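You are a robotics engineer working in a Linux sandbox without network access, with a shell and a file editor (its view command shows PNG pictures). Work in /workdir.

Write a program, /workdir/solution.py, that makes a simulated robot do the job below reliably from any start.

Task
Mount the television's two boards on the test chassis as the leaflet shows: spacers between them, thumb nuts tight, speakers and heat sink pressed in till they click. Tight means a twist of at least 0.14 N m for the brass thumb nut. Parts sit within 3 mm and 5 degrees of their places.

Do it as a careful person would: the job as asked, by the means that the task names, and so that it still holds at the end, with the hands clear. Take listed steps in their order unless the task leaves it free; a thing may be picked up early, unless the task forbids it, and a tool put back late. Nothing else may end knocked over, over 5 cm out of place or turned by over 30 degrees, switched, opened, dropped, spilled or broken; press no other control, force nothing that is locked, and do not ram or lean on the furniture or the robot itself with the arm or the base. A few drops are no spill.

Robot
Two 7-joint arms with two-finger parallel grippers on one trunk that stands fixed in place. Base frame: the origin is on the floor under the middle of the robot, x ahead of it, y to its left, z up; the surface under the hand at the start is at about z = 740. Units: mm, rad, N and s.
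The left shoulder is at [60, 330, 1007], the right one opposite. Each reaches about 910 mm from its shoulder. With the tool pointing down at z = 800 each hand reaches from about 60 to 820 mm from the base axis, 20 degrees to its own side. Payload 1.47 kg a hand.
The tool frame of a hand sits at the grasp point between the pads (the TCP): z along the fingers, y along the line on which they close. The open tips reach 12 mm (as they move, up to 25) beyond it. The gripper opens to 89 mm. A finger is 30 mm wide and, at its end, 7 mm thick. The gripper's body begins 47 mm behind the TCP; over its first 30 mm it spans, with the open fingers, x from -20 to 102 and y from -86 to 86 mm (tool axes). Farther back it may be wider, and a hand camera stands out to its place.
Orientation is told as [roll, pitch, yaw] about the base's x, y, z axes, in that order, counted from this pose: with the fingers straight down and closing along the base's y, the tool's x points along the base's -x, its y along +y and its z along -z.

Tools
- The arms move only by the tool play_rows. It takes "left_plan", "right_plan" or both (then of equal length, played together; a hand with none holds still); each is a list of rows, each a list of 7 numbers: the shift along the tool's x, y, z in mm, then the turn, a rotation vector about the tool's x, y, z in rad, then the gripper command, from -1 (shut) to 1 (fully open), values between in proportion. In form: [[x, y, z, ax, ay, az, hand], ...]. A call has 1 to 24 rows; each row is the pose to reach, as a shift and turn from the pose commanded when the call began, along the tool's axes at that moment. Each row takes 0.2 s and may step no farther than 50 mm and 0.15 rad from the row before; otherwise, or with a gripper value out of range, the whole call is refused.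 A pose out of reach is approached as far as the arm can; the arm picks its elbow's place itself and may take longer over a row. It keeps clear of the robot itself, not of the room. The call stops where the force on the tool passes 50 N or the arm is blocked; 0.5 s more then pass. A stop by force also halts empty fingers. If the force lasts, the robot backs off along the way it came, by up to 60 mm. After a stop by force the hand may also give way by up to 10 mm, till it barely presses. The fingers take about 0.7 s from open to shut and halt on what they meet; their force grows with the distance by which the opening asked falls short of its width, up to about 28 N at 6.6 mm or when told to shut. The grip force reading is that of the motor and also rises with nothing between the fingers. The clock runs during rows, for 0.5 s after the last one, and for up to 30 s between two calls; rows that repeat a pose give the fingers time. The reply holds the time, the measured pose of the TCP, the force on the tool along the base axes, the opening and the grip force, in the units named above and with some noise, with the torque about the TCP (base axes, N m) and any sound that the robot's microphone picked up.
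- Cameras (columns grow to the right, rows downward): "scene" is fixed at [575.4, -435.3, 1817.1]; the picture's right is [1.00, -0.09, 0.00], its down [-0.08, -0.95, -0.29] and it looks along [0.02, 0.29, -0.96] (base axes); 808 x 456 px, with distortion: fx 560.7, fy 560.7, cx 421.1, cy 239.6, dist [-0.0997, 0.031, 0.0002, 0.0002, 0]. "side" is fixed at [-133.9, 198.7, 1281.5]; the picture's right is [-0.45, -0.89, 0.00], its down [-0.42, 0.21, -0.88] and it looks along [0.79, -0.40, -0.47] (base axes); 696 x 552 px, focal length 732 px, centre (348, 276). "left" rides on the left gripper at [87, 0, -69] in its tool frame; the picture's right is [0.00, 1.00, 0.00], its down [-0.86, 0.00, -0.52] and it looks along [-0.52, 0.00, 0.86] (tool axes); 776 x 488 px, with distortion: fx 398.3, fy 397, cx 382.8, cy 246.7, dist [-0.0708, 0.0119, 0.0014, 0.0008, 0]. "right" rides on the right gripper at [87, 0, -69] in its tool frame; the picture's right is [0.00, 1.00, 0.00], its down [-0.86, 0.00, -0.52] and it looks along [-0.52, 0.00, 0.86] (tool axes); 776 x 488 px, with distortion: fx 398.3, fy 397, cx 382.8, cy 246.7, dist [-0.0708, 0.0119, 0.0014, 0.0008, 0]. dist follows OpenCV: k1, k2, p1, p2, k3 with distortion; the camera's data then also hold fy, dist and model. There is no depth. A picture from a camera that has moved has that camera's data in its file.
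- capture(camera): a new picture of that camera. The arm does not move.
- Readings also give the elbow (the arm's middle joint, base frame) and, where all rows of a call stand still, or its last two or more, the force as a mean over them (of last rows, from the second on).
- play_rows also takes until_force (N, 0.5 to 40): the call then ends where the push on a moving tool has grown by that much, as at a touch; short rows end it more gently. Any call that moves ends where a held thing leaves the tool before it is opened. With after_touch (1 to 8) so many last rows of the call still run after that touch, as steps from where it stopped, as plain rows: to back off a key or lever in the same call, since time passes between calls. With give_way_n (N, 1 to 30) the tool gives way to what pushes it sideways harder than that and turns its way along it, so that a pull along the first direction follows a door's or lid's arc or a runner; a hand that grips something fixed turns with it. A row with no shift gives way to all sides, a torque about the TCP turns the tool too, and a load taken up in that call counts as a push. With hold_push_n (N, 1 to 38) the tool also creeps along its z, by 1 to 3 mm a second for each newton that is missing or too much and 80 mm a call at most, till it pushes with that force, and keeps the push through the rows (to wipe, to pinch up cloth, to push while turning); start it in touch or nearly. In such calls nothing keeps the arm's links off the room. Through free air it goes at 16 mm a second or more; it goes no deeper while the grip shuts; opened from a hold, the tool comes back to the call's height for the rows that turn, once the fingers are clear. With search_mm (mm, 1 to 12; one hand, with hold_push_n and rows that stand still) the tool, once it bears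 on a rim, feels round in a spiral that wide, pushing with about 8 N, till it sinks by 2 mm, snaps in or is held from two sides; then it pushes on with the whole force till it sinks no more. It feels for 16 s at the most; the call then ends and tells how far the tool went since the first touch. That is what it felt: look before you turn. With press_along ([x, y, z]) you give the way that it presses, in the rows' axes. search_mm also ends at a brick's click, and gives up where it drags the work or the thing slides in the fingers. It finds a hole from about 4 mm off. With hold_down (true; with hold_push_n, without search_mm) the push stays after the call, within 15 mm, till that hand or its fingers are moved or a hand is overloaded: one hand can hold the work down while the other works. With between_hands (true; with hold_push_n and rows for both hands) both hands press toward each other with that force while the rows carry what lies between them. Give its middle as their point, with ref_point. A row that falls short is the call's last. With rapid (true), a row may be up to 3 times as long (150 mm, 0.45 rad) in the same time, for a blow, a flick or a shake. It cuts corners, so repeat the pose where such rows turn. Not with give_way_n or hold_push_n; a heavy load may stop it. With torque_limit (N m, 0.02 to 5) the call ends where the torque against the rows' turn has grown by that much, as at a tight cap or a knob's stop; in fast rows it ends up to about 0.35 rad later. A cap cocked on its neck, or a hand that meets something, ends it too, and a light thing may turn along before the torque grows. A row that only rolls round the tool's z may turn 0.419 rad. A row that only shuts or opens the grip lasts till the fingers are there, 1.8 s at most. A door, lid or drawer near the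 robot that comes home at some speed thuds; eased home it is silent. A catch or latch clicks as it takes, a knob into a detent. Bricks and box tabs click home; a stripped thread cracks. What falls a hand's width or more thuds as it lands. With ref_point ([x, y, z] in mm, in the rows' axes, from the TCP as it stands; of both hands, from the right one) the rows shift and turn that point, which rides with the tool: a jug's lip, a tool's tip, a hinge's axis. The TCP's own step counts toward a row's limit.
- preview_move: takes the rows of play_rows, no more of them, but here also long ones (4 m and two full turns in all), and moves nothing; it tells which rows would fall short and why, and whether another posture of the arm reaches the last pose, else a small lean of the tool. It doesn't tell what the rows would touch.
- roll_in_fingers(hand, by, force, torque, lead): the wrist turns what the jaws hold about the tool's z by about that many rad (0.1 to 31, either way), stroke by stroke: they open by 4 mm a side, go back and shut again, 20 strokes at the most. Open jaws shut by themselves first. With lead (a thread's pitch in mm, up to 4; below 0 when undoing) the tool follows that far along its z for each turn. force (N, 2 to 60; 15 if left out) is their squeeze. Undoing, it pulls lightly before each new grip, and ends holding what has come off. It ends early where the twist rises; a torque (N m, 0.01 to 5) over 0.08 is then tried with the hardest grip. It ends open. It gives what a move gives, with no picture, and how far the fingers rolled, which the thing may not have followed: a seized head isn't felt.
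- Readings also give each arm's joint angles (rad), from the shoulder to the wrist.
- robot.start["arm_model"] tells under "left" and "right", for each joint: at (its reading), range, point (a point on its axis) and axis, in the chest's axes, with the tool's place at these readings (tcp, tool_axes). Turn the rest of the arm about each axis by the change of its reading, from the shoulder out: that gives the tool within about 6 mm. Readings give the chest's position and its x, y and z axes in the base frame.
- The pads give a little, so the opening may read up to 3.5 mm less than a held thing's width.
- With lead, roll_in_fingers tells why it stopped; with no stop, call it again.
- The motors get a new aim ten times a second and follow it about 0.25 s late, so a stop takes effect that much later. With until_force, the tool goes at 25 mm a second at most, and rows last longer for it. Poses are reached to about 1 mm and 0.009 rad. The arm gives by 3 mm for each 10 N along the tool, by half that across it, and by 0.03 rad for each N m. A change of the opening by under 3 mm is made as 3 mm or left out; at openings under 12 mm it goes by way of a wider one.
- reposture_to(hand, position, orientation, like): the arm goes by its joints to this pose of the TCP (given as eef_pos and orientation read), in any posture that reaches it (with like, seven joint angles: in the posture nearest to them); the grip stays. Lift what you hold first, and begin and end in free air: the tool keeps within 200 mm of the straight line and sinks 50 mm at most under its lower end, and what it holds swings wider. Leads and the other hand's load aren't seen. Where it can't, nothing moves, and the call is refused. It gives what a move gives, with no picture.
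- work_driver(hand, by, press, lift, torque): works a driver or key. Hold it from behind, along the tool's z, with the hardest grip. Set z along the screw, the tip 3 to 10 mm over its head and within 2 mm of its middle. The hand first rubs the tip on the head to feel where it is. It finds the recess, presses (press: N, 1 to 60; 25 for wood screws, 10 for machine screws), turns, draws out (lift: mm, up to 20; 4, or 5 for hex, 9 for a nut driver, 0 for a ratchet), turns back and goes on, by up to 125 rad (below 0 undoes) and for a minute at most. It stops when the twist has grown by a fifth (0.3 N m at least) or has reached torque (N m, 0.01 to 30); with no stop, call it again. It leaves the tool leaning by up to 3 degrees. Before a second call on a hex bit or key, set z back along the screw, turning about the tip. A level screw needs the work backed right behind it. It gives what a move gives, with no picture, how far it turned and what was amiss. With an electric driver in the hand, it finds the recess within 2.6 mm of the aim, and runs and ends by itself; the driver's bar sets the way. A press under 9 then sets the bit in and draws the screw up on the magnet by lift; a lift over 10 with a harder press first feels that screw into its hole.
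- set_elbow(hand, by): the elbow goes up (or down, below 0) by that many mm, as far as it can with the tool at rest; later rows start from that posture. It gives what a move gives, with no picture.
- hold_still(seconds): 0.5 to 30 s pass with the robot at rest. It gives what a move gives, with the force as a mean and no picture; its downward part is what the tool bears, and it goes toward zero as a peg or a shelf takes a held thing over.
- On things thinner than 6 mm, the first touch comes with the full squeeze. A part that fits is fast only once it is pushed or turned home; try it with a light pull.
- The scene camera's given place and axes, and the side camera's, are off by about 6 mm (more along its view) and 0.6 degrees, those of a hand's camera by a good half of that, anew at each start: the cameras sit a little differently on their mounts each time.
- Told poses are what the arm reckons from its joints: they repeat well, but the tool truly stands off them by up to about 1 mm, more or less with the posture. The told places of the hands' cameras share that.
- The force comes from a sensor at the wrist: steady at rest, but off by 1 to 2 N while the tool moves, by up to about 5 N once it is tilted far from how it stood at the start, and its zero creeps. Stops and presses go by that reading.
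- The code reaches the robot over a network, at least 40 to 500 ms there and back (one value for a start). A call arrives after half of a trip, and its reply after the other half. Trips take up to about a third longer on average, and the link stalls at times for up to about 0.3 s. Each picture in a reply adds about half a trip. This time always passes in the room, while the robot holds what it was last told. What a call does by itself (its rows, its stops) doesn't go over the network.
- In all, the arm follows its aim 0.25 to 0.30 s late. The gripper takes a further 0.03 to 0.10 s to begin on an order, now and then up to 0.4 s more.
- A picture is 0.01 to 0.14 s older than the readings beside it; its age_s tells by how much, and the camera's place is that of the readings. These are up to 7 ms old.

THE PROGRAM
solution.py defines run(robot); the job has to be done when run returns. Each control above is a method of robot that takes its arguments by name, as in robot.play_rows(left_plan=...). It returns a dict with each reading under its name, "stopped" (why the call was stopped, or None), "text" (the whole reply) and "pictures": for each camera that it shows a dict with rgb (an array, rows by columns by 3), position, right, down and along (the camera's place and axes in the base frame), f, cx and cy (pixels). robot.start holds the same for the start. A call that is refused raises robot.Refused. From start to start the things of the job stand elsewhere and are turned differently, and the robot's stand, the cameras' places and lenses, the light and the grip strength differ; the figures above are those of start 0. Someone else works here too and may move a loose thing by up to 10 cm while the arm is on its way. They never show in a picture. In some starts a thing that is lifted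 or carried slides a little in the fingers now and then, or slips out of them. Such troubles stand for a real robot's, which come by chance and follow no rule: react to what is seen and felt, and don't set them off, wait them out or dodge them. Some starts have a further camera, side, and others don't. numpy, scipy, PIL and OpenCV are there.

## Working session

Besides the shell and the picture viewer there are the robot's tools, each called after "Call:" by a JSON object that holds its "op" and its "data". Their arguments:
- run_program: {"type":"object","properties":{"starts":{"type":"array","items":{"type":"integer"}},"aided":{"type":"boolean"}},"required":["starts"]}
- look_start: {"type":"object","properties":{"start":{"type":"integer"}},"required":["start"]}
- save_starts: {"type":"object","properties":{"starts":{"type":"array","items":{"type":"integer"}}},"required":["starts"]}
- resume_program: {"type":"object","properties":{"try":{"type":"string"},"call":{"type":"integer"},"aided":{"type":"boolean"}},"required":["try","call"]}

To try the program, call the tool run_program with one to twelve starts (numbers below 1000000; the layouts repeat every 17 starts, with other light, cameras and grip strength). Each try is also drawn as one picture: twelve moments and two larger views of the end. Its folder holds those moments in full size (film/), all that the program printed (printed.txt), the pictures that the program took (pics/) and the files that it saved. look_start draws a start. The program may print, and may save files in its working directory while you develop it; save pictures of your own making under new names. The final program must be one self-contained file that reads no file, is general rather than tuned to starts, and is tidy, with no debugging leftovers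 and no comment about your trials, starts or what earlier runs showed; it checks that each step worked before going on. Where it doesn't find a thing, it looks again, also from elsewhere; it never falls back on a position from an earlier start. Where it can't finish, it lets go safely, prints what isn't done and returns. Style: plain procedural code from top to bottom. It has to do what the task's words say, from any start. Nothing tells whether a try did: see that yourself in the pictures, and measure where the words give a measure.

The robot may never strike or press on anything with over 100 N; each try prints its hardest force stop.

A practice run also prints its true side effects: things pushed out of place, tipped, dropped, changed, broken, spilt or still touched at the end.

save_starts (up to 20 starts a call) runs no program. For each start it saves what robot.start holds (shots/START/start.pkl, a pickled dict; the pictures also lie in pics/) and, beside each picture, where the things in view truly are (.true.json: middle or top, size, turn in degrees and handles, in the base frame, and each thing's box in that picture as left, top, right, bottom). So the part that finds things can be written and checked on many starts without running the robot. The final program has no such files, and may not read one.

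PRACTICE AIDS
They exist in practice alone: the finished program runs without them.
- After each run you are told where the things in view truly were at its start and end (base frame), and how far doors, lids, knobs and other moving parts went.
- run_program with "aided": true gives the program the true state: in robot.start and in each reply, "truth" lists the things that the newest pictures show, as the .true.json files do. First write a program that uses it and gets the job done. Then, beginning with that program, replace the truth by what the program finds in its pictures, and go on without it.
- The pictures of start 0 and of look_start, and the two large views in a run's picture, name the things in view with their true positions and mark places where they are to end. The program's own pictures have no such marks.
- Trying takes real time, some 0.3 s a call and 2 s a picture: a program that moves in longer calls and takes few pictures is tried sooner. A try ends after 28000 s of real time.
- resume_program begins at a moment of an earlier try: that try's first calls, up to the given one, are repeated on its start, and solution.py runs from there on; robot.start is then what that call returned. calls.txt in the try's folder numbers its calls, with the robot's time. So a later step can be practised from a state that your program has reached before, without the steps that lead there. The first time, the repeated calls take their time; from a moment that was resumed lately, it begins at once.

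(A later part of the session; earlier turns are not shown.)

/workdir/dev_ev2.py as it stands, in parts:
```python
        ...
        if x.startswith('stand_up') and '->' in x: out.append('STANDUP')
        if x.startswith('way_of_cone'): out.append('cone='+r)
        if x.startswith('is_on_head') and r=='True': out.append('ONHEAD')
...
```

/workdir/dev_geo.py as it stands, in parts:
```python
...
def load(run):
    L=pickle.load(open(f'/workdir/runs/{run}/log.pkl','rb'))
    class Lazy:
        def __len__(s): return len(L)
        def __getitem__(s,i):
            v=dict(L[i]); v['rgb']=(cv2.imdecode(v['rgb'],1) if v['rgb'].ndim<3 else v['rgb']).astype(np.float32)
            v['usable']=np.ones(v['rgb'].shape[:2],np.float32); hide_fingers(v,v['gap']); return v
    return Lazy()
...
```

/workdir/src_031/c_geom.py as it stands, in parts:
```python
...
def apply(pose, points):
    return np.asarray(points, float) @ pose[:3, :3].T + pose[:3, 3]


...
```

Call:
{"op": "run_program", "data": {"starts": [63,64,66,75,77,69,57,67,51,70,72,61], "aided": true}}

```text
start 63: the program ran to its end; ended at 383 s after 142 calls; force stops 0; side effects: none; picture: runs/032_start63/film.png
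truly, at the start (base frame, mm): steel test chassis middle [482.0, -163.0, 771.0], turned -90.0 degrees; orange television supply board middle [362.0, -495.0, 771.0], turned -91.0 degrees; green television signal board middle [508.0, -497.0, 770.0], turned -91.0 degrees; white nylon spacer middle [460.0, 123.0, 761.0], turned -91.0 degrees; white nylon spacer middle [458.0, 31.0, 761.0], turned -91.0 degrees; white nylon spacer middle [410.0, 124.0, 761.0], turned -91.0 degrees; white nylon spacer middle [408.0, 32.0, 761.0], turned -91.0 degrees; brass thumb nut middle [409.0, 78.0, 754.0], turned -91.0 degrees; brass thumb nut middle [357.0, 125.0, 754.0], turned -91.0 degrees; brass thumb nut middle [356.0, 79.0, 754.0], turned -91.0 degrees; brass thumb nut middle [374.0, 15.0, 754.0], turned -70.0 degrees; finned heat sink middle [459.0, 77.0, 756.0], turned -91.0 degrees; black oblong speaker middle [542.0, 110.0, 759.0], turned -91.0 degrees; black oblong speaker middle [540.0, 40.0, 759.0], turned -91.0 degrees; pegged parts board middle [459.0, 77.0, 748.0], turned -91.0 degrees; red t-shirt middle [741.0, 89.0, 772.0], its own corners (two of the hem, then the upper outer ends) [[737.0, 168.0, 741.0], [745.0, 96.0, 741.0], [643.0, 40.0, 741.0], [818.0, 144.0, 741.0]], the middle of its top edge [719.0, 6.0, 745.0], 20% lying open
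truly, at the end (base frame, mm): steel test chassis middle [482.0, -163.0, 771.0], turned -90.0 degrees; orange television supply board middle [362.0, -495.0, 771.0], turned -91.0 degrees; green television signal board middle [508.0, -497.0, 770.0], turned -91.0 degrees; white nylon spacer middle [460.0, 123.0, 761.0], turned -91.0 degrees; white nylon spacer middle [459.0, 31.0, 761.0], turned -91.0 degrees; white nylon spacer middle [410.0, 124.0, 761.0], turned -91.0 degrees; white nylon spacer middle [407.0, 32.0, 761.0], turned -92.0 degrees; brass thumb nut middle [409.0, 78.0, 754.0], turned -91.0 degrees; brass thumb nut middle [357.0, 125.0, 754.0], turned -91.0 degrees; brass thumb nut middle [356.0, 79.0, 754.0], turned -91.0 degrees; brass thumb nut middle [374.0, 15.0, 754.0], turned -70.0 degrees; finned heat sink middle [459.0, 77.0, 756.0], turned -91.0 degrees; black oblong speaker middle [481.0, -41.0, 760.0], turned -89.0 degrees; black oblong speaker middle [483.0, -285.0, 760.0], turned -90.0 degrees; pegged parts board middle [459.0, 77.0, 748.0], turned -91.0 degrees; red t-shirt middle [741.0, 89.0, 772.0], its own corners (two of the hem, then the upper outer ends) [[737.0, 168.0, 741.0], [745.0, 96.0, 741.0], [643.0, 40.0, 741.0], [818.0, 144.0, 741.0]], the middle of its top edge [719.0, 6.0, 745.0], 20% lying open
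speakers done roll
table 739.58 cpu 132 views 23 real 778 Fri Dec 25 17:53:03 2026

start 64: the program ran to its end; ended at 294 s after 128 calls; force stops 0; side effects: none; picture: runs/032_start64/film.png
truly, at the start (base frame, mm): steel test chassis middle [691.0, 21.0, 771.0], turned -40.0 degrees; orange television supply board middle [825.0, -303.0, 771.0], turned -39.0 degrees; green television signal board middle [916.0, -189.0, 770.0], turned -39.0 degrees; white nylon spacer middle [452.0, 199.0, 761.0], turned -45.0 degrees; white nylon spacer middle [536.0, 132.0, 761.0], turned 67.0 degrees; white nylon spacer middle [416.0, 163.0, 761.0], turned -45.0 degrees; white nylon spacer middle [482.0, 98.0, 761.0], turned -45.0 degrees; brass thumb nut middle [449.0, 131.0, 754.0], turned -45.0 degrees; brass thumb nut middle [379.0, 126.0, 754.0], turned -45.0 degrees; brass thumb nut middle [412.0, 93.0, 754.0], turned -45.0 degrees; brass thumb nut middle [455.0, 47.0, 754.0], turned -67.0 degrees; finned heat sink middle [484.0, 166.0, 756.0], turned -45.0 degrees; black oblong speaker middle [518.0, 249.0, 759.0], turned -45.0 degrees; black oblong speaker middle [567.0, 199.0, 759.0], turned -45.0 degrees; pegged parts board middle [484.0, 166.0, 748.0], turned -45.0 degrees; red t-shirt middle [673.0, 375.0, 772.0], its own corners (two of the hem, then the upper outer ends) [[614.0, 428.0, 741.0], [671.0, 383.0, 741.0], [639.0, 271.0, 741.0], [689.0, 468.0, 741.0]], the middle of its top edge [717.0, 300.0, 745.0], 20% lying open
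truly, at the end (base frame, mm): steel test chassis middle [690.0, 21.0, 771.0], turned -40.0 degrees; orange television supply board middle [825.0, -303.0, 771.0], turned -39.0 degrees; green television signal board middle [916.0, -189.0, 770.0], turned -39.0 degrees; white nylon spacer middle [451.0, 197.0, 761.0], turned -45.0 degrees; white nylon spacer middle [534.0, 130.0, 761.0], turned 67.0 degrees; white nylon spacer middle [415.0, 162.0, 761.0], turned -45.0 degrees; white nylon spacer middle [481.0, 97.0, 761.0], turned -42.0 degrees; brass thumb nut middle [447.0, 129.0, 754.0], turned -45.0 degrees; brass thumb nut middle [377.0, 125.0, 754.0], turned -45.0 degrees; brass thumb nut middle [410.0, 92.0, 754.0], turned -45.0 degrees; brass thumb nut middle [453.0, 46.0, 754.0], turned -67.0 degrees; finned heat sink middle [483.0, 165.0, 756.0], turned -45.0 degrees; black oblong speaker middle [597.0, 99.0, 760.0], turned -40.0 degrees; black oblong speaker middle [783.0, -58.0, 760.0], turned -40.0 degrees; pegged parts board middle [483.0, 165.0, 748.0], turned -45.0 degrees; red t-shirt middle [673.0, 375.0, 772.0], its own corners (two of the hem, then the upper outer ends) [[614.0, 428.0, 741.0], [671.0, 383.0, 741.0], [639.0, 271.0, 741.0], [689.0, 468.0, 741.0]], the middle of its top edge [717.0, 300.0, 745.0], 20% lying open
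truly, parts that move: door turns from 0 (shut) to 100 (open) degrees: 0 at the start, 0 to 0 on the way, 0 at the end
speakers done roll
table 739.68 cpu 74 views 20 real 577 Fri Dec 25 17:54:26 2026

start 66: the program ran to its end; ended at 257 s after 121 calls; force stops 0; side effects: none; picture: runs/032_start66/film.png
truly, at the start (base frame, mm): steel test chassis middle [691.0, -149.0, 771.0], turned -47.0 degrees; orange television supply board middle [843.0, -429.0, 771.0], turned -42.0 degrees; green television signal board middle [940.0, -320.0, 770.0], turned -42.0 degrees; white nylon spacer middle [456.0, 52.0, 761.0], turned -48.0 degrees; white nylon spacer middle [508.0, -25.0, 761.0], turned -82.0 degrees; white nylon spacer middle [419.0, 19.0, 761.0], turned -48.0 degrees; white nylon spacer middle [480.0, -50.0, 761.0], turned -48.0 degrees; brass thumb nut middle [449.0, -15.0, 754.0], turned -48.0 degrees; brass thumb nut middle [379.0, -16.0, 754.0], turned -48.0 degrees; brass thumb nut middle [410.0, -50.0, 754.0], turned -48.0 degrees; brass thumb nut middle [443.0, -105.0, 754.0], turned -79.0 degrees; finned heat sink middle [487.0, 18.0, 756.0], turned -48.0 degrees; black oblong speaker middle [525.0, 99.0, 759.0], turned -48.0 degrees; black oblong speaker middle [571.0, 46.0, 759.0], turned -48.0 degrees; pegged parts board middle [487.0, 18.0, 748.0], turned -48.0 degrees; red t-shirt middle [673.0, 234.0, 772.0], its own corners (two of the hem, then the upper outer ends) [[614.0, 286.0, 741.0], [671.0, 241.0, 741.0], [639.0, 129.0, 741.0], [689.0, 327.0, 741.0]], the middle of its top edge [717.0, 158.0, 745.0], 20% lying open
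truly, at the end (base frame, mm): steel test chassis middle [691.0, -149.0, 771.0], turned -47.0 degrees; orange television supply board middle [843.0, -429.0, 771.0], turned -42.0 degrees; green television signal board middle [940.0, -320.0, 770.0], turned -42.0 degrees; white nylon spacer middle [456.0, 52.0, 761.0], turned -48.0 degrees; white nylon spacer middle [508.0, -25.0, 761.0], turned -83.0 degrees; white nylon spacer middle [419.0, 19.0, 761.0], turned -48.0 degrees; white nylon spacer middle [480.0, -50.0, 761.0], turned -48.0 degrees; brass thumb nut middle [449.0, -15.0, 754.0], turned -48.0 degrees; brass thumb nut middle [379.0, -16.0, 754.0], turned -48.0 degrees; brass thumb nut middle [410.0, -50.0, 754.0], turned -48.0 degrees; brass thumb nut middle [443.0, -105.0, 754.0], turned -79.0 degrees; finned heat sink middle [487.0, 18.0, 756.0], turned -48.0 degrees; black oblong speaker middle [608.0, -59.0, 760.0], turned -47.0 degrees; black oblong speaker middle [773.0, -239.0, 760.0], turned -47.0 degrees; pegged parts board middle [487.0, 18.0, 748.0], turned -48.0 degrees; door middle [293.0, 646.0, 999.0], turned to 0.0 degrees (shut 0.0, open 100.0)
truly, parts that move: door turns from 0 (shut) to 100 (open) degrees: 0 at the start, 0 to 0 on the way, 0 at the end
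speakers done drop
table 740.28 cpu 58 views 18 real 520 Fri Dec 25 17:54:36 2026

start 75: the program ran to its end; ended at 296 s after 119 calls; force stops 0; side effects: none; picture: runs/032_start75/film.png
truly, at the start (base frame, mm): steel test chassis middle [653.0, -35.0, 771.0], turned -56.0 degrees; orange television supply board middle [810.0, -343.0, 771.0], turned -37.0 degrees; green television signal board middle [898.0, -226.0, 770.0], turned -37.0 degrees; white nylon spacer middle [416.0, 163.0, 761.0], turned -45.0 degrees; white nylon spacer middle [480.0, 87.0, 761.0], turned -124.0 degrees; white nylon spacer middle [381.0, 128.0, 761.0], turned -45.0 degrees; white nylon spacer middle [429.0, 61.0, 761.0], turned 164.0 degrees; brass thumb nut middle [414.0, 95.0, 754.0], turned -45.0 degrees; brass thumb nut middle [328.0, 88.0, 754.0], turned 53.0 degrees; brass thumb nut middle [376.0, 58.0, 754.0], turned -45.0 degrees; brass thumb nut middle [409.0, 25.0, 754.0], turned -45.0 degrees; finned heat sink middle [449.0, 131.0, 756.0], turned -45.0 degrees; black oblong speaker middle [482.0, 214.0, 759.0], turned -45.0 degrees; black oblong speaker middle [532.0, 164.0, 759.0], turned -45.0 degrees; red t-shirt middle [638.0, 340.0, 772.0], its own corners (two of the hem, then the upper outer ends) [[579.0, 392.0, 741.0], [636.0, 347.0, 741.0], [603.0, 235.0, 741.0], [654.0, 433.0, 741.0]], the middle of its top edge [681.0, 265.0, 745.0], 20% lying open; pegged parts board middle [449.0, 131.0, 748.0], turned -45.0 degrees
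truly, at the end (base frame, mm): steel test chassis middle [652.0, -37.0, 771.0], turned -55.0 degrees; orange television supply board middle [810.0, -343.0, 771.0], turned -37.0 degrees; green television signal board middle [898.0, -226.0, 770.0], turned -37.0 degrees; white nylon spacer middle [416.0, 163.0, 761.0], turned -45.0 degrees; white nylon spacer middle [488.0, 93.0, 761.0], turned -119.0 degrees; white nylon spacer middle [381.0, 128.0, 761.0], turned -45.0 degrees; white nylon spacer middle [428.0, 61.0, 761.0], turned 164.0 degrees; brass thumb nut middle [414.0, 95.0, 754.0], turned -45.0 degrees; brass thumb nut middle [328.0, 88.0, 754.0], turned 53.0 degrees; brass thumb nut middle [376.0, 58.0, 754.0], turned -45.0 degrees; brass thumb nut middle [409.0, 25.0, 754.0], turned -45.0 degrees; finned heat sink middle [449.0, 131.0, 756.0], turned -45.0 degrees; black oblong speaker middle [583.0, 64.0, 760.0], turned -56.0 degrees; black oblong speaker middle [721.0, -137.0, 760.0], turned -55.0 degrees; pegged parts board middle [449.0, 131.0, 748.0], turned -45.0 degrees; red t-shirt middle [638.0, 340.0, 772.0], its own corners (two of the hem, then the upper outer ends) [[579.0, 392.0, 741.0], [636.0, 347.0, 741.0], [603.0, 235.0, 741.0], [654.0, 433.0, 741.0]], the middle of its top edge [681.0, 265.0, 745.0], 20% lying open
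truly, parts that move: door turns from 0 (shut) to 100 (open) degrees: 0 at the start, 0 to 0 on the way, 0 at the end
speakers done roll
table 740.48 cpu 59 views 18 real 571 Fri Dec 25 17:54:34 2026

start 77: the program ran to its end; ended at 275 s after 121 calls; force stops 0; side effects: none; picture: runs/032_start77/film.png
truly, at the start (base frame, mm): steel test chassis middle [676.0, 12.0, 771.0], turned -44.0 degrees; orange television supply board middle [811.0, -344.0, 771.0], turned -32.0 degrees; green television signal board middle [889.0, -221.0, 770.0], turned -32.0 degrees; white nylon spacer middle [404.0, 147.0, 761.0], turned -43.0 degrees; white nylon spacer middle [471.0, 85.0, 761.0], turned -43.0 degrees; white nylon spacer middle [370.0, 110.0, 761.0], turned -43.0 degrees; white nylon spacer middle [424.0, 34.0, 761.0], turned -122.0 degrees; brass thumb nut middle [403.0, 79.0, 754.0], turned -43.0 degrees; brass thumb nut middle [327.0, 89.0, 754.0], turned 83.0 degrees; brass thumb nut middle [368.0, 40.0, 754.0], turned -43.0 degrees; brass thumb nut middle [401.0, 9.0, 754.0], turned -43.0 degrees; finned heat sink middle [437.0, 116.0, 756.0], turned -43.0 degrees; black oblong speaker middle [467.0, 200.0, 759.0], turned -43.0 degrees; black oblong speaker middle [519.0, 152.0, 759.0], turned -43.0 degrees; pegged parts board middle [437.0, 116.0, 748.0], turned -43.0 degrees; red t-shirt middle [638.0, 340.0, 772.0], its own corners (two of the hem, then the upper outer ends) [[579.0, 392.0, 741.0], [636.0, 347.0, 741.0], [603.0, 235.0, 741.0], [654.0, 433.0, 741.0]], the middle of its top edge [681.0, 265.0, 745.0], 20% lying open
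truly, at the end (base frame, mm): steel test chassis middle [675.0, 12.0, 771.0], turned -45.0 degrees; orange television supply board middle [811.0, -344.0, 771.0], turned -32.0 degrees; green television signal board middle [889.0, -221.0, 770.0], turned -32.0 degrees; white nylon spacer middle [404.0, 147.0, 761.0], turned -43.0 degrees; white nylon spacer middle [472.0, 86.0, 761.0], turned -43.0 degrees; white nylon spacer middle [370.0, 111.0, 761.0], turned -43.0 degrees; white nylon spacer middle [425.0, 34.0, 761.0], turned -122.0 degrees; brass thumb nut middle [404.0, 79.0, 754.0], turned -43.0 degrees; brass thumb nut middle [327.0, 89.0, 754.0], turned 83.0 degrees; brass thumb nut middle [368.0, 40.0, 754.0], turned -43.0 degrees; brass thumb nut middle [402.0, 9.0, 754.0], turned -43.0 degrees; finned heat sink middle [438.0, 116.0, 756.0], turned -43.0 degrees; black oblong speaker middle [589.0, 97.0, 760.0], turned -45.0 degrees; black oblong speaker middle [762.0, -74.0, 760.0], turned -44.0 degrees; pegged parts board middle [438.0, 116.0, 748.0], turned -43.0 degrees; red t-shirt middle [638.0, 340.0, 772.0], its own corners (two of the hem, then the upper outer ends) [[579.0, 392.0, 741.0], [636.0, 347.0, 741.0], [603.0, 235.0, 741.0], [654.0, 433.0, 741.0]], the middle of its top edge [681.0, 265.0, 745.0], 20% lying open
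truly, parts that move: door turns from 0 (shut) to 100 (open) degrees: 0 at the start, 0 to 0 on the way, 0 at the end
speakers done drop
table 740.18 cpu 58 views 18 real 516 Fri Dec 25 17:53:50 2026

start 69: the program ran to its end; ended at 551 s after 209 calls; force stops 0; side effects: none; picture: runs/032_start69/film.png
truly, at the start (base frame, mm): steel test chassis middle [676.0, 6.0, 771.0], turned -39.0 degrees; orange television supply board middle [794.0, -325.0, 771.0], turned -43.0 degrees; green television signal board middle [893.0, -218.0, 770.0], turned -43.0 degrees; white nylon spacer middle [402.0, 146.0, 761.0], turned -47.0 degrees; white nylon spacer middle [463.0, 90.0, 761.0], turned 153.0 degrees; white nylon spacer middle [365.0, 112.0, 761.0], turned -47.0 degrees; white nylon spacer middle [427.0, 44.0, 761.0], turned -47.0 degrees; brass thumb nut middle [396.0, 78.0, 754.0], turned -47.0 degrees; brass thumb nut middle [326.0, 76.0, 754.0], turned -47.0 degrees; brass thumb nut middle [357.0, 42.0, 754.0], turned -47.0 degrees; brass thumb nut middle [389.0, 8.0, 754.0], turned -47.0 degrees; finned heat sink middle [433.0, 112.0, 756.0], turned -47.0 degrees; black oblong speaker middle [469.0, 194.0, 759.0], turned -47.0 degrees; black oblong speaker middle [517.0, 142.0, 759.0], turned -47.0 degrees; red t-shirt middle [638.0, 340.0, 772.0], its own corners (two of the hem, then the upper outer ends) [[579.0, 392.0, 741.0], [636.0, 347.0, 741.0], [603.0, 235.0, 741.0], [654.0, 433.0, 741.0]], the middle of its top edge [681.0, 265.0, 745.0], 20% lying open; pegged parts board middle [433.0, 112.0, 748.0], turned -47.0 degrees
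truly, at the end (base frame, mm): steel test chassis middle [674.0, 4.0, 771.0], turned -39.0 degrees; orange television supply board middle [794.0, -325.0, 771.0], turned -43.0 degrees; green television signal board middle [893.0, -218.0, 770.0], turned -43.0 degrees; white nylon spacer middle [401.0, 145.0, 761.0], turned -47.0 degrees; white nylon spacer middle [463.0, 89.0, 761.0], turned 153.0 degrees; white nylon spacer middle [364.0, 111.0, 761.0], turned -47.0 degrees; white nylon spacer middle [426.0, 43.0, 761.0], turned -47.0 degrees; brass thumb nut middle [396.0, 78.0, 754.0], turned -47.0 degrees; brass thumb nut middle [325.0, 75.0, 754.0], turned -47.0 degrees; brass thumb nut middle [357.0, 42.0, 754.0], turned -47.0 degrees; brass thumb nut middle [388.0, 8.0, 754.0], turned -47.0 degrees; finned heat sink middle [432.0, 112.0, 756.0], turned -47.0 degrees; black oblong speaker middle [769.0, -73.0, 760.0], turned -39.0 degrees; black oblong speaker middle [580.0, 81.0, 760.0], turned -39.0 degrees; pegged parts board middle [432.0, 112.0, 748.0], turned -47.0 degrees; red t-shirt middle [638.0, 340.0, 772.0], its own corners (two of the hem, then the upper outer ends) [[579.0, 392.0, 741.0], [636.0, 347.0, 741.0], [603.0, 235.0, 741.0], [654.0, 433.0, 741.0]], the middle of its top edge [681.0, 265.0, 745.0], 20% lying open
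truly, parts that move: door turns from 0 (shut) to 100 (open) degrees: 0 at the start, 0 to 0 on the way, 0 at the end
speakers done roll
table 740.48 cpu 202 views 44 real 968 Fri Dec 25 17:54:31 2026

start 57: the program ran to its end; ended at 332 s after 147 calls; force stops 0; side effects: none; picture: runs/032_start57/film.png
truly, at the start (base frame, mm): steel test chassis middle [719.0, -47.0, 771.0], turned -40.0 degrees; orange television supply board middle [816.0, -357.0, 771.0], turned -41.0 degrees; green television signal board middle [912.0, -247.0, 770.0], turned -41.0 degrees; white nylon spacer middle [452.0, 128.0, 761.0], turned -45.0 degrees; white nylon spacer middle [510.0, 59.0, 761.0], turned 12.0 degrees; white nylon spacer middle [416.0, 93.0, 761.0], turned -45.0 degrees; white nylon spacer middle [482.0, 28.0, 761.0], turned -45.0 degrees; brass thumb nut middle [449.0, 60.0, 754.0], turned -45.0 degrees; brass thumb nut middle [379.0, 55.0, 754.0], turned -45.0 degrees; brass thumb nut middle [412.0, 23.0, 754.0], turned -45.0 degrees; brass thumb nut middle [444.0, -10.0, 754.0], turned -45.0 degrees; finned heat sink middle [484.0, 95.0, 756.0], turned -45.0 degrees; black oblong speaker middle [518.0, 178.0, 759.0], turned -45.0 degrees; black oblong speaker middle [586.0, 134.0, 759.0], turned 3.0 degrees; pegged parts board middle [484.0, 95.0, 748.0], turned -45.0 degrees; red t-shirt middle [673.0, 304.0, 772.0], its own corners (two of the hem, then the upper outer ends) [[614.0, 357.0, 741.0], [671.0, 312.0, 741.0], [639.0, 200.0, 741.0], [689.0, 397.0, 741.0]], the middle of its top edge [717.0, 229.0, 745.0], 20% lying open
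truly, at the end (base frame, mm): steel test chassis middle [717.0, -50.0, 771.0], turned -40.0 degrees; orange television supply board middle [816.0, -357.0, 771.0], turned -41.0 degrees; green television signal board middle [912.0, -247.0, 770.0], turned -41.0 degrees; white nylon spacer middle [451.0, 128.0, 761.0], turned -45.0 degrees; white nylon spacer middle [510.0, 59.0, 761.0], turned 12.0 degrees; white nylon spacer middle [416.0, 93.0, 761.0], turned -45.0 degrees; white nylon spacer middle [481.0, 28.0, 761.0], turned -45.0 degrees; brass thumb nut middle [449.0, 60.0, 754.0], turned -45.0 degrees; brass thumb nut middle [379.0, 55.0, 754.0], turned -45.0 degrees; brass thumb nut middle [411.0, 23.0, 754.0], turned -45.0 degrees; brass thumb nut middle [444.0, -10.0, 754.0], turned -45.0 degrees; finned heat sink middle [484.0, 96.0, 756.0], turned -45.0 degrees; black oblong speaker middle [623.0, 28.0, 760.0], turned -40.0 degrees; black oblong speaker middle [811.0, -128.0, 760.0], turned -39.0 degrees; pegged parts board middle [484.0, 96.0, 748.0], turned -45.0 degrees; red t-shirt middle [673.0, 304.0, 772.0], its own corners (two of the hem, then the upper outer ends) [[614.0, 357.0, 741.0], [671.0, 312.0, 741.0], [639.0, 200.0, 741.0], [689.0, 397.0, 741.0]], the middle of its top edge [717.0, 229.0, 745.0], 20% lying open
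truly, parts that move: door turns from 0 (shut) to 100 (open) degrees: 0 at the start, 0 to 0 on the way, 0 at the end
speakers done drop
table 740.88 cpu 91 views 23 real 690 Fri Dec 25 17:53:05 2026

start 67: the program ran to its end; ended at 304 s after 124 calls; force stops 0; side effects: none; picture: runs/032_start67/film.png
truly, at the start (base frame, mm): steel test chassis middle [712.0, -120.0, 771.0], turned -48.0 degrees; orange television supply board middle [835.0, -414.0, 771.0], turned -42.0 degrees; green television signal board middle [932.0, -305.0, 770.0], turned -42.0 degrees; white nylon spacer middle [452.0, 53.0, 761.0], turned -46.0 degrees; white nylon spacer middle [527.0, -24.0, 761.0], turned -140.0 degrees; white nylon spacer middle [405.0, 10.0, 761.0], turned 146.0 degrees; white nylon spacer middle [480.0, -48.0, 761.0], turned -46.0 degrees; brass thumb nut middle [448.0, -15.0, 754.0], turned -46.0 degrees; brass thumb nut middle [378.0, -18.0, 754.0], turned -46.0 degrees; brass thumb nut middle [428.0, -45.0, 754.0], turned 59.0 degrees; brass thumb nut middle [441.0, -84.0, 754.0], turned -46.0 degrees; finned heat sink middle [484.0, 20.0, 756.0], turned -46.0 degrees; black oblong speaker middle [519.0, 102.0, 759.0], turned -46.0 degrees; black oblong speaker middle [564.0, 39.0, 759.0], turned 78.0 degrees; pegged parts board middle [484.0, 20.0, 748.0], turned -46.0 degrees; red t-shirt middle [673.0, 234.0, 772.0], its own corners (two of the hem, then the upper outer ends) [[614.0, 286.0, 741.0], [671.0, 241.0, 741.0], [639.0, 129.0, 741.0], [689.0, 327.0, 741.0]], the middle of its top edge [717.0, 158.0, 745.0], 20% lying open
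truly, at the end (base frame, mm): steel test chassis middle [711.0, -121.0, 771.0], turned -49.0 degrees; orange television supply board middle [835.0, -414.0, 771.0], turned -42.0 degrees; green television signal board middle [932.0, -305.0, 770.0], turned -42.0 degrees; white nylon spacer middle [450.0, 52.0, 761.0], turned -46.0 degrees; white nylon spacer middle [526.0, -26.0, 761.0], turned -141.0 degrees; white nylon spacer middle [403.0, 8.0, 761.0], turned 146.0 degrees; white nylon spacer middle [477.0, -50.0, 761.0], turned -47.0 degrees; brass thumb nut middle [446.0, -16.0, 754.0], turned -46.0 degrees; brass thumb nut middle [376.0, -20.0, 754.0], turned -46.0 degrees; brass thumb nut middle [426.0, -46.0, 754.0], turned 58.0 degrees; brass thumb nut middle [439.0, -86.0, 754.0], turned -46.0 degrees; finned heat sink middle [482.0, 18.0, 756.0], turned -46.0 degrees; black oblong speaker middle [631.0, -29.0, 760.0], turned -49.0 degrees; black oblong speaker middle [791.0, -213.0, 760.0], turned 131.0 degrees; pegged parts board middle [482.0, 18.0, 748.0], turned -46.0 degrees; door middle [293.0, 646.0, 999.0], turned to 0.0 degrees (shut 0.0, open 100.0)
truly, parts that move: door turns from 0 (shut) to 100 (open) degrees: 0 at the start, 0 to 0 on the way, 0 at the end
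speakers done cramp
table 739.88 cpu 62 views 18 real 583 Fri Dec 25 17:53:49 2026

start 51: the program ran to its end; ended at 274 s after 122 calls; force stops 0; side effects: none; picture: runs/032_start51/film.png
truly, at the start (base frame, mm): steel test chassis middle [687.0, -141.0, 771.0], turned -45.0 degrees; orange television supply board middle [815.0, -406.0, 771.0], turned -50.0 degrees; green television signal board middle [928.0, -312.0, 770.0], turned -50.0 degrees; white nylon spacer middle [445.0, 47.0, 761.0], turned -49.0 degrees; white nylon spacer middle [506.0, -23.0, 761.0], turned -49.0 degrees; white nylon spacer middle [403.0, 28.0, 761.0], turned -83.0 degrees; white nylon spacer middle [493.0, -58.0, 761.0], turned 129.0 degrees; brass thumb nut middle [438.0, -21.0, 754.0], turned -49.0 degrees; brass thumb nut middle [368.0, -21.0, 754.0], turned -49.0 degrees; brass thumb nut middle [398.0, -56.0, 754.0], turned -49.0 degrees; brass thumb nut middle [428.0, -90.0, 754.0], turned -49.0 degrees; finned heat sink middle [476.0, 12.0, 756.0], turned -49.0 degrees; black oblong speaker middle [515.0, 92.0, 759.0], turned -49.0 degrees; black oblong speaker middle [560.0, 39.0, 759.0], turned -49.0 degrees; pegged parts board middle [476.0, 12.0, 748.0], turned -49.0 degrees; red t-shirt middle [673.0, 234.0, 772.0], its own corners (two of the hem, then the upper outer ends) [[614.0, 286.0, 741.0], [671.0, 241.0, 741.0], [639.0, 129.0, 741.0], [689.0, 327.0, 741.0]], the middle of its top edge [717.0, 158.0, 745.0], 20% lying open
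truly, at the end (base frame, mm): steel test chassis middle [687.0, -141.0, 771.0], turned -45.0 degrees; orange television supply board middle [815.0, -406.0, 771.0], turned -50.0 degrees; green television signal board middle [928.0, -312.0, 770.0], turned -50.0 degrees; white nylon spacer middle [445.0, 47.0, 761.0], turned -49.0 degrees; white nylon spacer middle [506.0, -23.0, 761.0], turned -49.0 degrees; white nylon spacer middle [403.0, 28.0, 761.0], turned -83.0 degrees; white nylon spacer middle [489.0, -62.0, 761.0], turned 130.0 degrees; brass thumb nut middle [438.0, -21.0, 754.0], turned -49.0 degrees; brass thumb nut middle [368.0, -21.0, 754.0], turned -49.0 degrees; brass thumb nut middle [398.0, -56.0, 754.0], turned -49.0 degrees; brass thumb nut middle [428.0, -90.0, 754.0], turned -49.0 degrees; finned heat sink middle [476.0, 12.0, 756.0], turned -49.0 degrees; black oblong speaker middle [600.0, -55.0, 760.0], turned -45.0 degrees; black oblong speaker middle [774.0, -227.0, 760.0], turned -45.0 degrees; pegged parts board middle [476.0, 12.0, 748.0], turned -49.0 degrees; door middle [293.0, 646.0, 999.0], turned to 0.0 degrees (shut 0.0, open 100.0)
truly, parts that move: door turns from 0 (shut) to 100 (open) degrees: 0 at the start, 0 to 0 on the way, 0 at the end
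speakers done drop
table 740.58 cpu 62 views 18 real 525 Fri Dec 25 17:53:49 2026

start 70: the program ran to its end; ended at 409 s after 178 calls; force stops 0; side effects: none; picture: runs/032_start70/film.png
truly, at the start (base frame, mm): steel test chassis middle [695.0, -2.0, 771.0], turned -47.0 degrees; orange television supply board middle [790.0, -306.0, 771.0], turned -51.0 degrees; green television signal board middle [903.0, -213.0, 770.0], turned -51.0 degrees; white nylon spacer middle [406.0, 152.0, 761.0], turned -48.0 degrees; white nylon spacer middle [468.0, 84.0, 761.0], turned -48.0 degrees; white nylon spacer middle [369.0, 118.0, 761.0], turned -48.0 degrees; white nylon spacer middle [448.0, 43.0, 761.0], turned -10.0 degrees; brass thumb nut middle [400.0, 84.0, 754.0], turned -48.0 degrees; brass thumb nut middle [330.0, 82.0, 754.0], turned -48.0 degrees; brass thumb nut middle [361.0, 48.0, 754.0], turned -48.0 degrees; brass thumb nut middle [392.0, 14.0, 754.0], turned -48.0 degrees; finned heat sink middle [437.0, 118.0, 756.0], turned -48.0 degrees; black oblong speaker middle [474.0, 199.0, 759.0], turned -48.0 degrees; black oblong speaker middle [521.0, 147.0, 759.0], turned -48.0 degrees; red t-shirt middle [638.0, 340.0, 772.0], its own corners (two of the hem, then the upper outer ends) [[579.0, 392.0, 741.0], [636.0, 347.0, 741.0], [603.0, 235.0, 741.0], [654.0, 433.0, 741.0]], the middle of its top edge [681.0, 265.0, 745.0], 20% lying open; pegged parts board middle [437.0, 118.0, 748.0], turned -48.0 degrees
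truly, at the end (base frame, mm): steel test chassis middle [695.0, -2.0, 771.0], turned -47.0 degrees; orange television supply board middle [790.0, -306.0, 771.0], turned -51.0 degrees; green television signal board middle [903.0, -213.0, 770.0], turned -51.0 degrees; white nylon spacer middle [406.0, 152.0, 761.0], turned -48.0 degrees; white nylon spacer middle [468.0, 84.0, 761.0], turned -48.0 degrees; white nylon spacer middle [369.0, 118.0, 761.0], turned -48.0 degrees; white nylon spacer middle [445.0, 39.0, 761.0], turned -10.0 degrees; brass thumb nut middle [400.0, 84.0, 754.0], turned -48.0 degrees; brass thumb nut middle [330.0, 82.0, 754.0], turned -48.0 degrees; brass thumb nut middle [361.0, 48.0, 754.0], turned -48.0 degrees; brass thumb nut middle [392.0, 14.0, 754.0], turned -48.0 degrees; finned heat sink middle [437.0, 118.0, 756.0], turned -48.0 degrees; black oblong speaker middle [612.0, 87.0, 760.0], turned -47.0 degrees; black oblong speaker middle [779.0, -91.0, 760.0], turned -47.0 degrees; pegged parts board middle [437.0, 118.0, 748.0], turned -48.0 degrees; red t-shirt middle [638.0, 340.0, 772.0], its own corners (two of the hem, then the upper outer ends) [[579.0, 392.0, 741.0], [636.0, 347.0, 741.0], [603.0, 235.0, 741.0], [654.0, 433.0, 741.0]], the middle of its top edge [681.0, 265.0, 745.0], 20% lying open
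truly, parts that move: door turns from 0 (shut) to 100 (open) degrees: 0 at the start, 0 to 0 on the way, 0 at the end
speakers done cramp
table 740.18 cpu 140 views 26 real 851 Fri Dec 25 17:53:05 2026

start 72: the program ran to its end; ended at 270 s after 123 calls; force stops 0; side effects: none; picture: runs/032_start72/film.png
truly, at the start (base frame, mm): steel test chassis middle [667.0, -11.0, 771.0], turned -58.0 degrees; orange television supply board middle [801.0, -342.0, 771.0], turned -39.0 degrees; green television signal board middle [893.0, -229.0, 770.0], turned -39.0 degrees; white nylon spacer middle [416.0, 163.0, 761.0], turned -45.0 degrees; white nylon spacer middle [482.0, 98.0, 761.0], turned -45.0 degrees; white nylon spacer middle [381.0, 128.0, 761.0], turned -45.0 degrees; white nylon spacer middle [446.0, 63.0, 761.0], turned -45.0 degrees; brass thumb nut middle [414.0, 95.0, 754.0], turned -45.0 degrees; brass thumb nut middle [344.0, 91.0, 754.0], turned -45.0 degrees; brass thumb nut middle [376.0, 58.0, 754.0], turned -45.0 degrees; brass thumb nut middle [400.0, 29.0, 754.0], turned -15.0 degrees; finned heat sink middle [449.0, 131.0, 756.0], turned -45.0 degrees; black oblong speaker middle [482.0, 214.0, 759.0], turned -45.0 degrees; black oblong speaker middle [532.0, 164.0, 759.0], turned -45.0 degrees; red t-shirt middle [638.0, 340.0, 772.0], its own corners (two of the hem, then the upper outer ends) [[579.0, 392.0, 741.0], [636.0, 347.0, 741.0], [603.0, 235.0, 741.0], [654.0, 433.0, 741.0]], the middle of its top edge [681.0, 265.0, 745.0], 20% lying open; pegged parts board middle [449.0, 131.0, 748.0], turned -45.0 degrees
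truly, at the end (base frame, mm): steel test chassis middle [664.0, -13.0, 771.0], turned -57.0 degrees; orange television supply board middle [801.0, -342.0, 771.0], turned -39.0 degrees; green television signal board middle [893.0, -229.0, 770.0], turned -39.0 degrees; white nylon spacer middle [416.0, 162.0, 761.0], turned -45.0 degrees; white nylon spacer middle [481.0, 98.0, 761.0], turned -45.0 degrees; white nylon spacer middle [380.0, 127.0, 761.0], turned -45.0 degrees; white nylon spacer middle [444.0, 61.0, 761.0], turned -45.0 degrees; brass thumb nut middle [413.0, 94.0, 754.0], turned -45.0 degrees; brass thumb nut middle [342.0, 90.0, 754.0], turned -45.0 degrees; brass thumb nut middle [375.0, 57.0, 754.0], turned -45.0 degrees; brass thumb nut middle [398.0, 28.0, 754.0], turned -15.0 degrees; finned heat sink middle [448.0, 130.0, 756.0], turned -45.0 degrees; black oblong speaker middle [598.0, 89.0, 760.0], turned -57.0 degrees; black oblong speaker middle [731.0, -116.0, 760.0], turned -57.0 degrees; pegged parts board middle [448.0, 130.0, 748.0], turned -45.0 degrees; red t-shirt middle [638.0, 340.0, 772.0], its own corners (two of the hem, then the upper outer ends) [[579.0, 392.0, 741.0], [636.0, 347.0, 741.0], [603.0, 235.0, 741.0], [654.0, 433.0, 741.0]], the middle of its top edge [681.0, 265.0, 745.0], 20% lying open
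truly, parts that move: door turns from 0 (shut) to 100 (open) degrees: 0 at the start, 0 to 0 on the way, 0 at the end
speakers done drop
table 740.78 cpu 62 views 18 real 553 Fri Dec 25 17:53:04 2026

start 61: the program ran to its end; ended at 444 s after 182 calls; force stops 0; side effects: none; picture: runs/032_start61/film.png
truly, at the start (base frame, mm): steel test chassis middle [701.0, -37.0, 771.0], turned -44.0 degrees; orange television supply board middle [811.0, -367.0, 771.0], turned -49.0 degrees; green television signal board middle [921.0, -271.0, 770.0], turned -49.0 degrees; white nylon spacer middle [449.0, 125.0, 761.0], turned -45.0 degrees; white nylon spacer middle [514.0, 60.0, 761.0], turned -45.0 degrees; white nylon spacer middle [427.0, 87.0, 761.0], turned 89.0 degrees; white nylon spacer middle [478.0, 25.0, 761.0], turned -45.0 degrees; brass thumb nut middle [446.0, 57.0, 754.0], turned -45.0 degrees; brass thumb nut middle [397.0, 58.0, 754.0], turned 115.0 degrees; brass thumb nut middle [408.0, 20.0, 754.0], turned -45.0 degrees; brass thumb nut middle [441.0, -13.0, 754.0], turned -45.0 degrees; finned heat sink middle [481.0, 93.0, 756.0], turned -45.0 degrees; black oblong speaker middle [514.0, 176.0, 759.0], turned -45.0 degrees; black oblong speaker middle [564.0, 126.0, 759.0], turned -45.0 degrees; pegged parts board middle [481.0, 93.0, 748.0], turned -45.0 degrees; red t-shirt middle [673.0, 304.0, 772.0], its own corners (two of the hem, then the upper outer ends) [[614.0, 357.0, 741.0], [671.0, 312.0, 741.0], [639.0, 200.0, 741.0], [689.0, 397.0, 741.0]], the middle of its top edge [717.0, 229.0, 745.0], 20% lying open
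truly, at the end (base frame, mm): steel test chassis middle [700.0, -37.0, 771.0], turned -44.0 degrees; orange television supply board middle [811.0, -367.0, 771.0], turned -49.0 degrees; green television signal board middle [921.0, -271.0, 770.0], turned -49.0 degrees; white nylon spacer middle [447.0, 123.0, 761.0], turned -45.0 degrees; white nylon spacer middle [511.0, 58.0, 761.0], turned -45.0 degrees; white nylon spacer middle [425.0, 85.0, 761.0], turned 88.0 degrees; white nylon spacer middle [477.0, 23.0, 761.0], turned -43.0 degrees; brass thumb nut middle [443.0, 55.0, 754.0], turned -45.0 degrees; brass thumb nut middle [395.0, 56.0, 754.0], turned 115.0 degrees; brass thumb nut middle [406.0, 18.0, 754.0], turned -45.0 degrees; brass thumb nut middle [438.0, -15.0, 754.0], turned -45.0 degrees; finned heat sink middle [479.0, 91.0, 756.0], turned -45.0 degrees; black oblong speaker middle [612.0, 47.0, 760.0], turned -44.0 degrees; black oblong speaker middle [788.0, -122.0, 760.0], turned -44.0 degrees; pegged parts board middle [479.0, 91.0, 748.0], turned -45.0 degrees; red t-shirt middle [673.0, 304.0, 772.0], its own corners (two of the hem, then the upper outer ends) [[614.0, 357.0, 741.0], [671.0, 312.0, 741.0], [639.0, 200.0, 741.0], [689.0, 397.0, 741.0]], the middle of its top edge [717.0, 229.0, 745.0], 20% lying open
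truly, parts that move: door turns from 0 (shut) to 100 (open) degrees: 0 at the start, 0 to 0 on the way, 0 at the end
speakers done cramp
table 739.68 cpu 140 views 26 real 832 Fri Dec 25 17:53:44 2026
```

```bash
cd /workdir && sed -i "s/        if x.startswith('way_of_cone')/        if x.startswith('draw_aside') and '->' in x: out.append('DRAW')\n&/" dev_ev2.py && python3 dev_ev2.py 032 900; grep -l "leant\|blocked" runs/032*/trace.txt; cat > dev_fk.py <<'E'
import pickle,numpy as np,re,glob,sys
from scipy.spatial.transform import Rotation as R
s=pickle.load(open('shots/0/start.pkl','rb')); m=s['arm_model']['right']
def pts(q):
    P=np.array(m['point']+[m['tcp']],float); A=np.array(m['axis'],float)
    for i in range(7):
        r=R.from_rotvec(A[i]*(q[i]-m['at'][i])); P[i+1:]=r.apply(P[i+1:]-P[i])+P[i]; A[i+1:]=r.apply(A[i+1:]) if i<6 else A[i+1:]
    return P+[0,0,1007]
for d in sorted(glob.glob(f'runs/{sys.argv[1]}*')):
    L=[l for l in open(d+'/trace.txt') if 'EXP' in l]
    for l in L[1::2]:
        q=eval(l[l.rindex('['):]); P=pts(q); print(d[5:],l[l.index('<'):l.index('>')+1],np.round(q[4:],2),'elbow',P[3,2].round(),'wrist',P[4].round(),'tcp',P[7,2].round())
E
python3 dev_fk.py 032
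```

```text
032_start51 
  77:INJECT drop 80:found[speaker+0 <589 -42 755 -49d>] 151:sits=True
032_start57 
  68:INJECT drop 70:found[speaker~+0 <611 77 740 -39d>] cone=1 STANDUP 139:sits=False 144:found[speaker+0 <611 -159 740 -33d>] 219:sits=True
032_start61 
  89:INJECT cramp 92:found[speaker+0 <544 146 747 -42d>] touch 127:found[speaker+0 <543 146 747 -42d>] touch DRAW 168:found[speaker+0 <553 137 747 -42d>] touch 197:found[speaker+0 <553 137 747 -42d>] touch DRAW 244:found[speaker+0 <543 144 747 -42d>] touch 
  322:SLIP 323:sits=True
032_start63 
  84:INJECT roll 87:found[speaker+0 <491 -83 748 19d>] touch 128:found[speaker+0 <495 -82 752 18d>] touch DRAW 193:found[speaker+0 <501 -80 753 18d>] 269:sits=True
032_start64 
  78:INJECT roll 81:found[speaker+0 <618 83 748 8d>] 161:sits=True
032_start66 
  72:INJECT drop 74:found[speaker+0 <662 -26 749 -58d>] 138:sits=True
032_start67 
  89:INJECT cramp 92:found[speaker+0 <550 82 762 -22d>] 164:sits=True
032_start69 
  82:INJECT roll 85:found[speaker+0 <517 142 748 -47d>] touch notin touch notin PUTBACK 146:found<676 6 740 -39d> 156:sits=False 160:found[speaker+0 <516 142 748 -47d>] 
  190:SLIP 200:sits=False 204:found[speaker+0 <514 139 748 -48d>] touch notin touch notin PUTBACK 269:found<676 6 740 -39d> 280:sits=False 284:found[speaker+0 <515 140 748 -48d>] touch notin 363:sits=True
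032_start70 
  83:INJECT cramp 86:found[speaker+0 <503 166 748 -46d>] touch 118:found[speaker+0 <503 166 748 -46d>] touch DRAW 158:found[speaker+0 <511 158 748 -46d>] touch 187:found[speaker+0 <511 157 748 -46d>] touch DRAW 232:found[speaker+0 <503 168 748 -46d>] 300:sits=True
032_start72 
  68:INJECT drop 70:found[speaker+0 <608 102 756 -42d>] 154:sits=True
032_start75 
  86:INJECT roll 89:found[speaker+0 <583 140 746 -33d>] 168:sits=True 
  238:SLIP 239:sits=True
032_start77 
  76:INJECT drop 79:found[speaker+0 <603 132 755 -41d>] 149:sits=True
032_start51 <567.8 26.0 786.7 39.6d> [-2.96  0.7   1.37] elbow 961.0 wrist [ 438. -179.  874.] tcp 786.0
032_start51 <570.0 30.0 782.8 39.7d> [-2.97  0.7   1.4 ] elbow 965.0 wrist [ 440. -174.  873.] tcp 782.0
032_start57 <577.4 121.6 792.9 45.4d> [-0.11 -0.88 -0.13] elbow 1134.0 wrist [390. -53. 825.] tcp 793.0
032_start61 <571.1 117.2 778.0 45.2d> [-0.1  -0.91 -0.15] elbow 1124.0 wrist [383. -56. 810.] tcp 778.0
032_start61 <573.9 118.8 775.4 46.3d> [-0.11 -0.9  -0.15] elbow 1122.0 wrist [387. -56. 809.] tcp 776.0
032_start63 <540.2 28.7 776.2 -1.1d> [ 0.6  -0.23  1.03] elbow 1030.0 wrist [299. -33. 843.] tcp 776.0
032_start63 <542.7 28.0 775.5 -1.2d> [ 0.55 -0.24  1.08] elbow 1028.0 wrist [303. -37. 845.] tcp 775.0
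032_start64 <574.4 191.1 776.8 45.3d> [ 0.02 -0.78 -0.06] elbow 1103.0 wrist [391.  13. 811.] tcp 777.0
032_start64 <576.7 193.9 775.0 45.9d> [-0.   -0.78 -0.05] elbow 1097.0 wrist [395.  13. 806.] tcp 775.0
032_start66 <578.6 35.9 790.4 41.9d> [-0.15 -0.98 -0.26] elbow 1146.0 wrist [ 376. -120.  826.] tcp 790.0
032_start66 <581.7 37.8 791.0 41.9d> [-0.15 -0.97 -0.29] elbow 1144.0 wrist [ 377. -116.  826.] tcp 791.0
032_start67 <576.6 41.5 778.0 43.7d> [-0.18 -0.97 -0.4 ] elbow 1126.0 wrist [ 373. -112.  815.] tcp 779.0
032_start67 <579.1 43.7 775.7 43.1d> [-0.17 -0.96 -0.4 ] elbow 1124.0 wrist [ 375. -110.  814.] tcp 776.0
032_start69 <526.1 134.3 776.9 41.9d> [ 0.05 -0.97  0.08] elbow 1134.0 wrist [342. -44. 810.] tcp 776.0
032_start69 <527.0 134.2 776.9 43.0d> [ 0.06 -0.98  0.07] elbow 1133.0 wrist [341. -43. 809.] tcp 777.0
032_start70 <529.7 137.8 781.1 42.4d> [ 0.09 -0.96  0.05] elbow 1135.0 wrist [342. -36. 814.] tcp 782.0
032_start70 <530.6 138.3 778.8 42.0d> [ 0.09 -0.96  0.06] elbow 1134.0 wrist [343. -36. 812.] tcp 779.0
032_start72 <541.3 154.0 778.0 45.4d> [ 0.   -0.92 -0.03] elbow 1126.0 wrist [360. -26. 811.] tcp 778.0
032_start72 <544.0 156.2 777.0 45.3d> [-0.   -0.92 -0.02] elbow 1123.0 wrist [362. -25. 808.] tcp 777.0
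032_start75 <540.8 154.4 772.9 44.9d> [ 0.01 -0.92 -0.01] elbow 1122.0 wrist [359. -25. 805.] tcp 774.0
032_start75 <544.0 156.4 775.7 44.8d> [ 0.01 -0.91 -0.01] elbow 1123.0 wrist [362. -23. 808.] tcp 776.0
032_start77 <528.5 144.3 772.6 47.6d> [-0.04 -0.96 -0.19] elbow 1125.0 wrist [345. -34. 806.] tcp 773.0
032_start77 <532.7 148.0 783.1 48.0d> [-0.04 -0.93 -0.17] elbow 1132.0 wrist [351. -33. 817.] tcp 783.0
```

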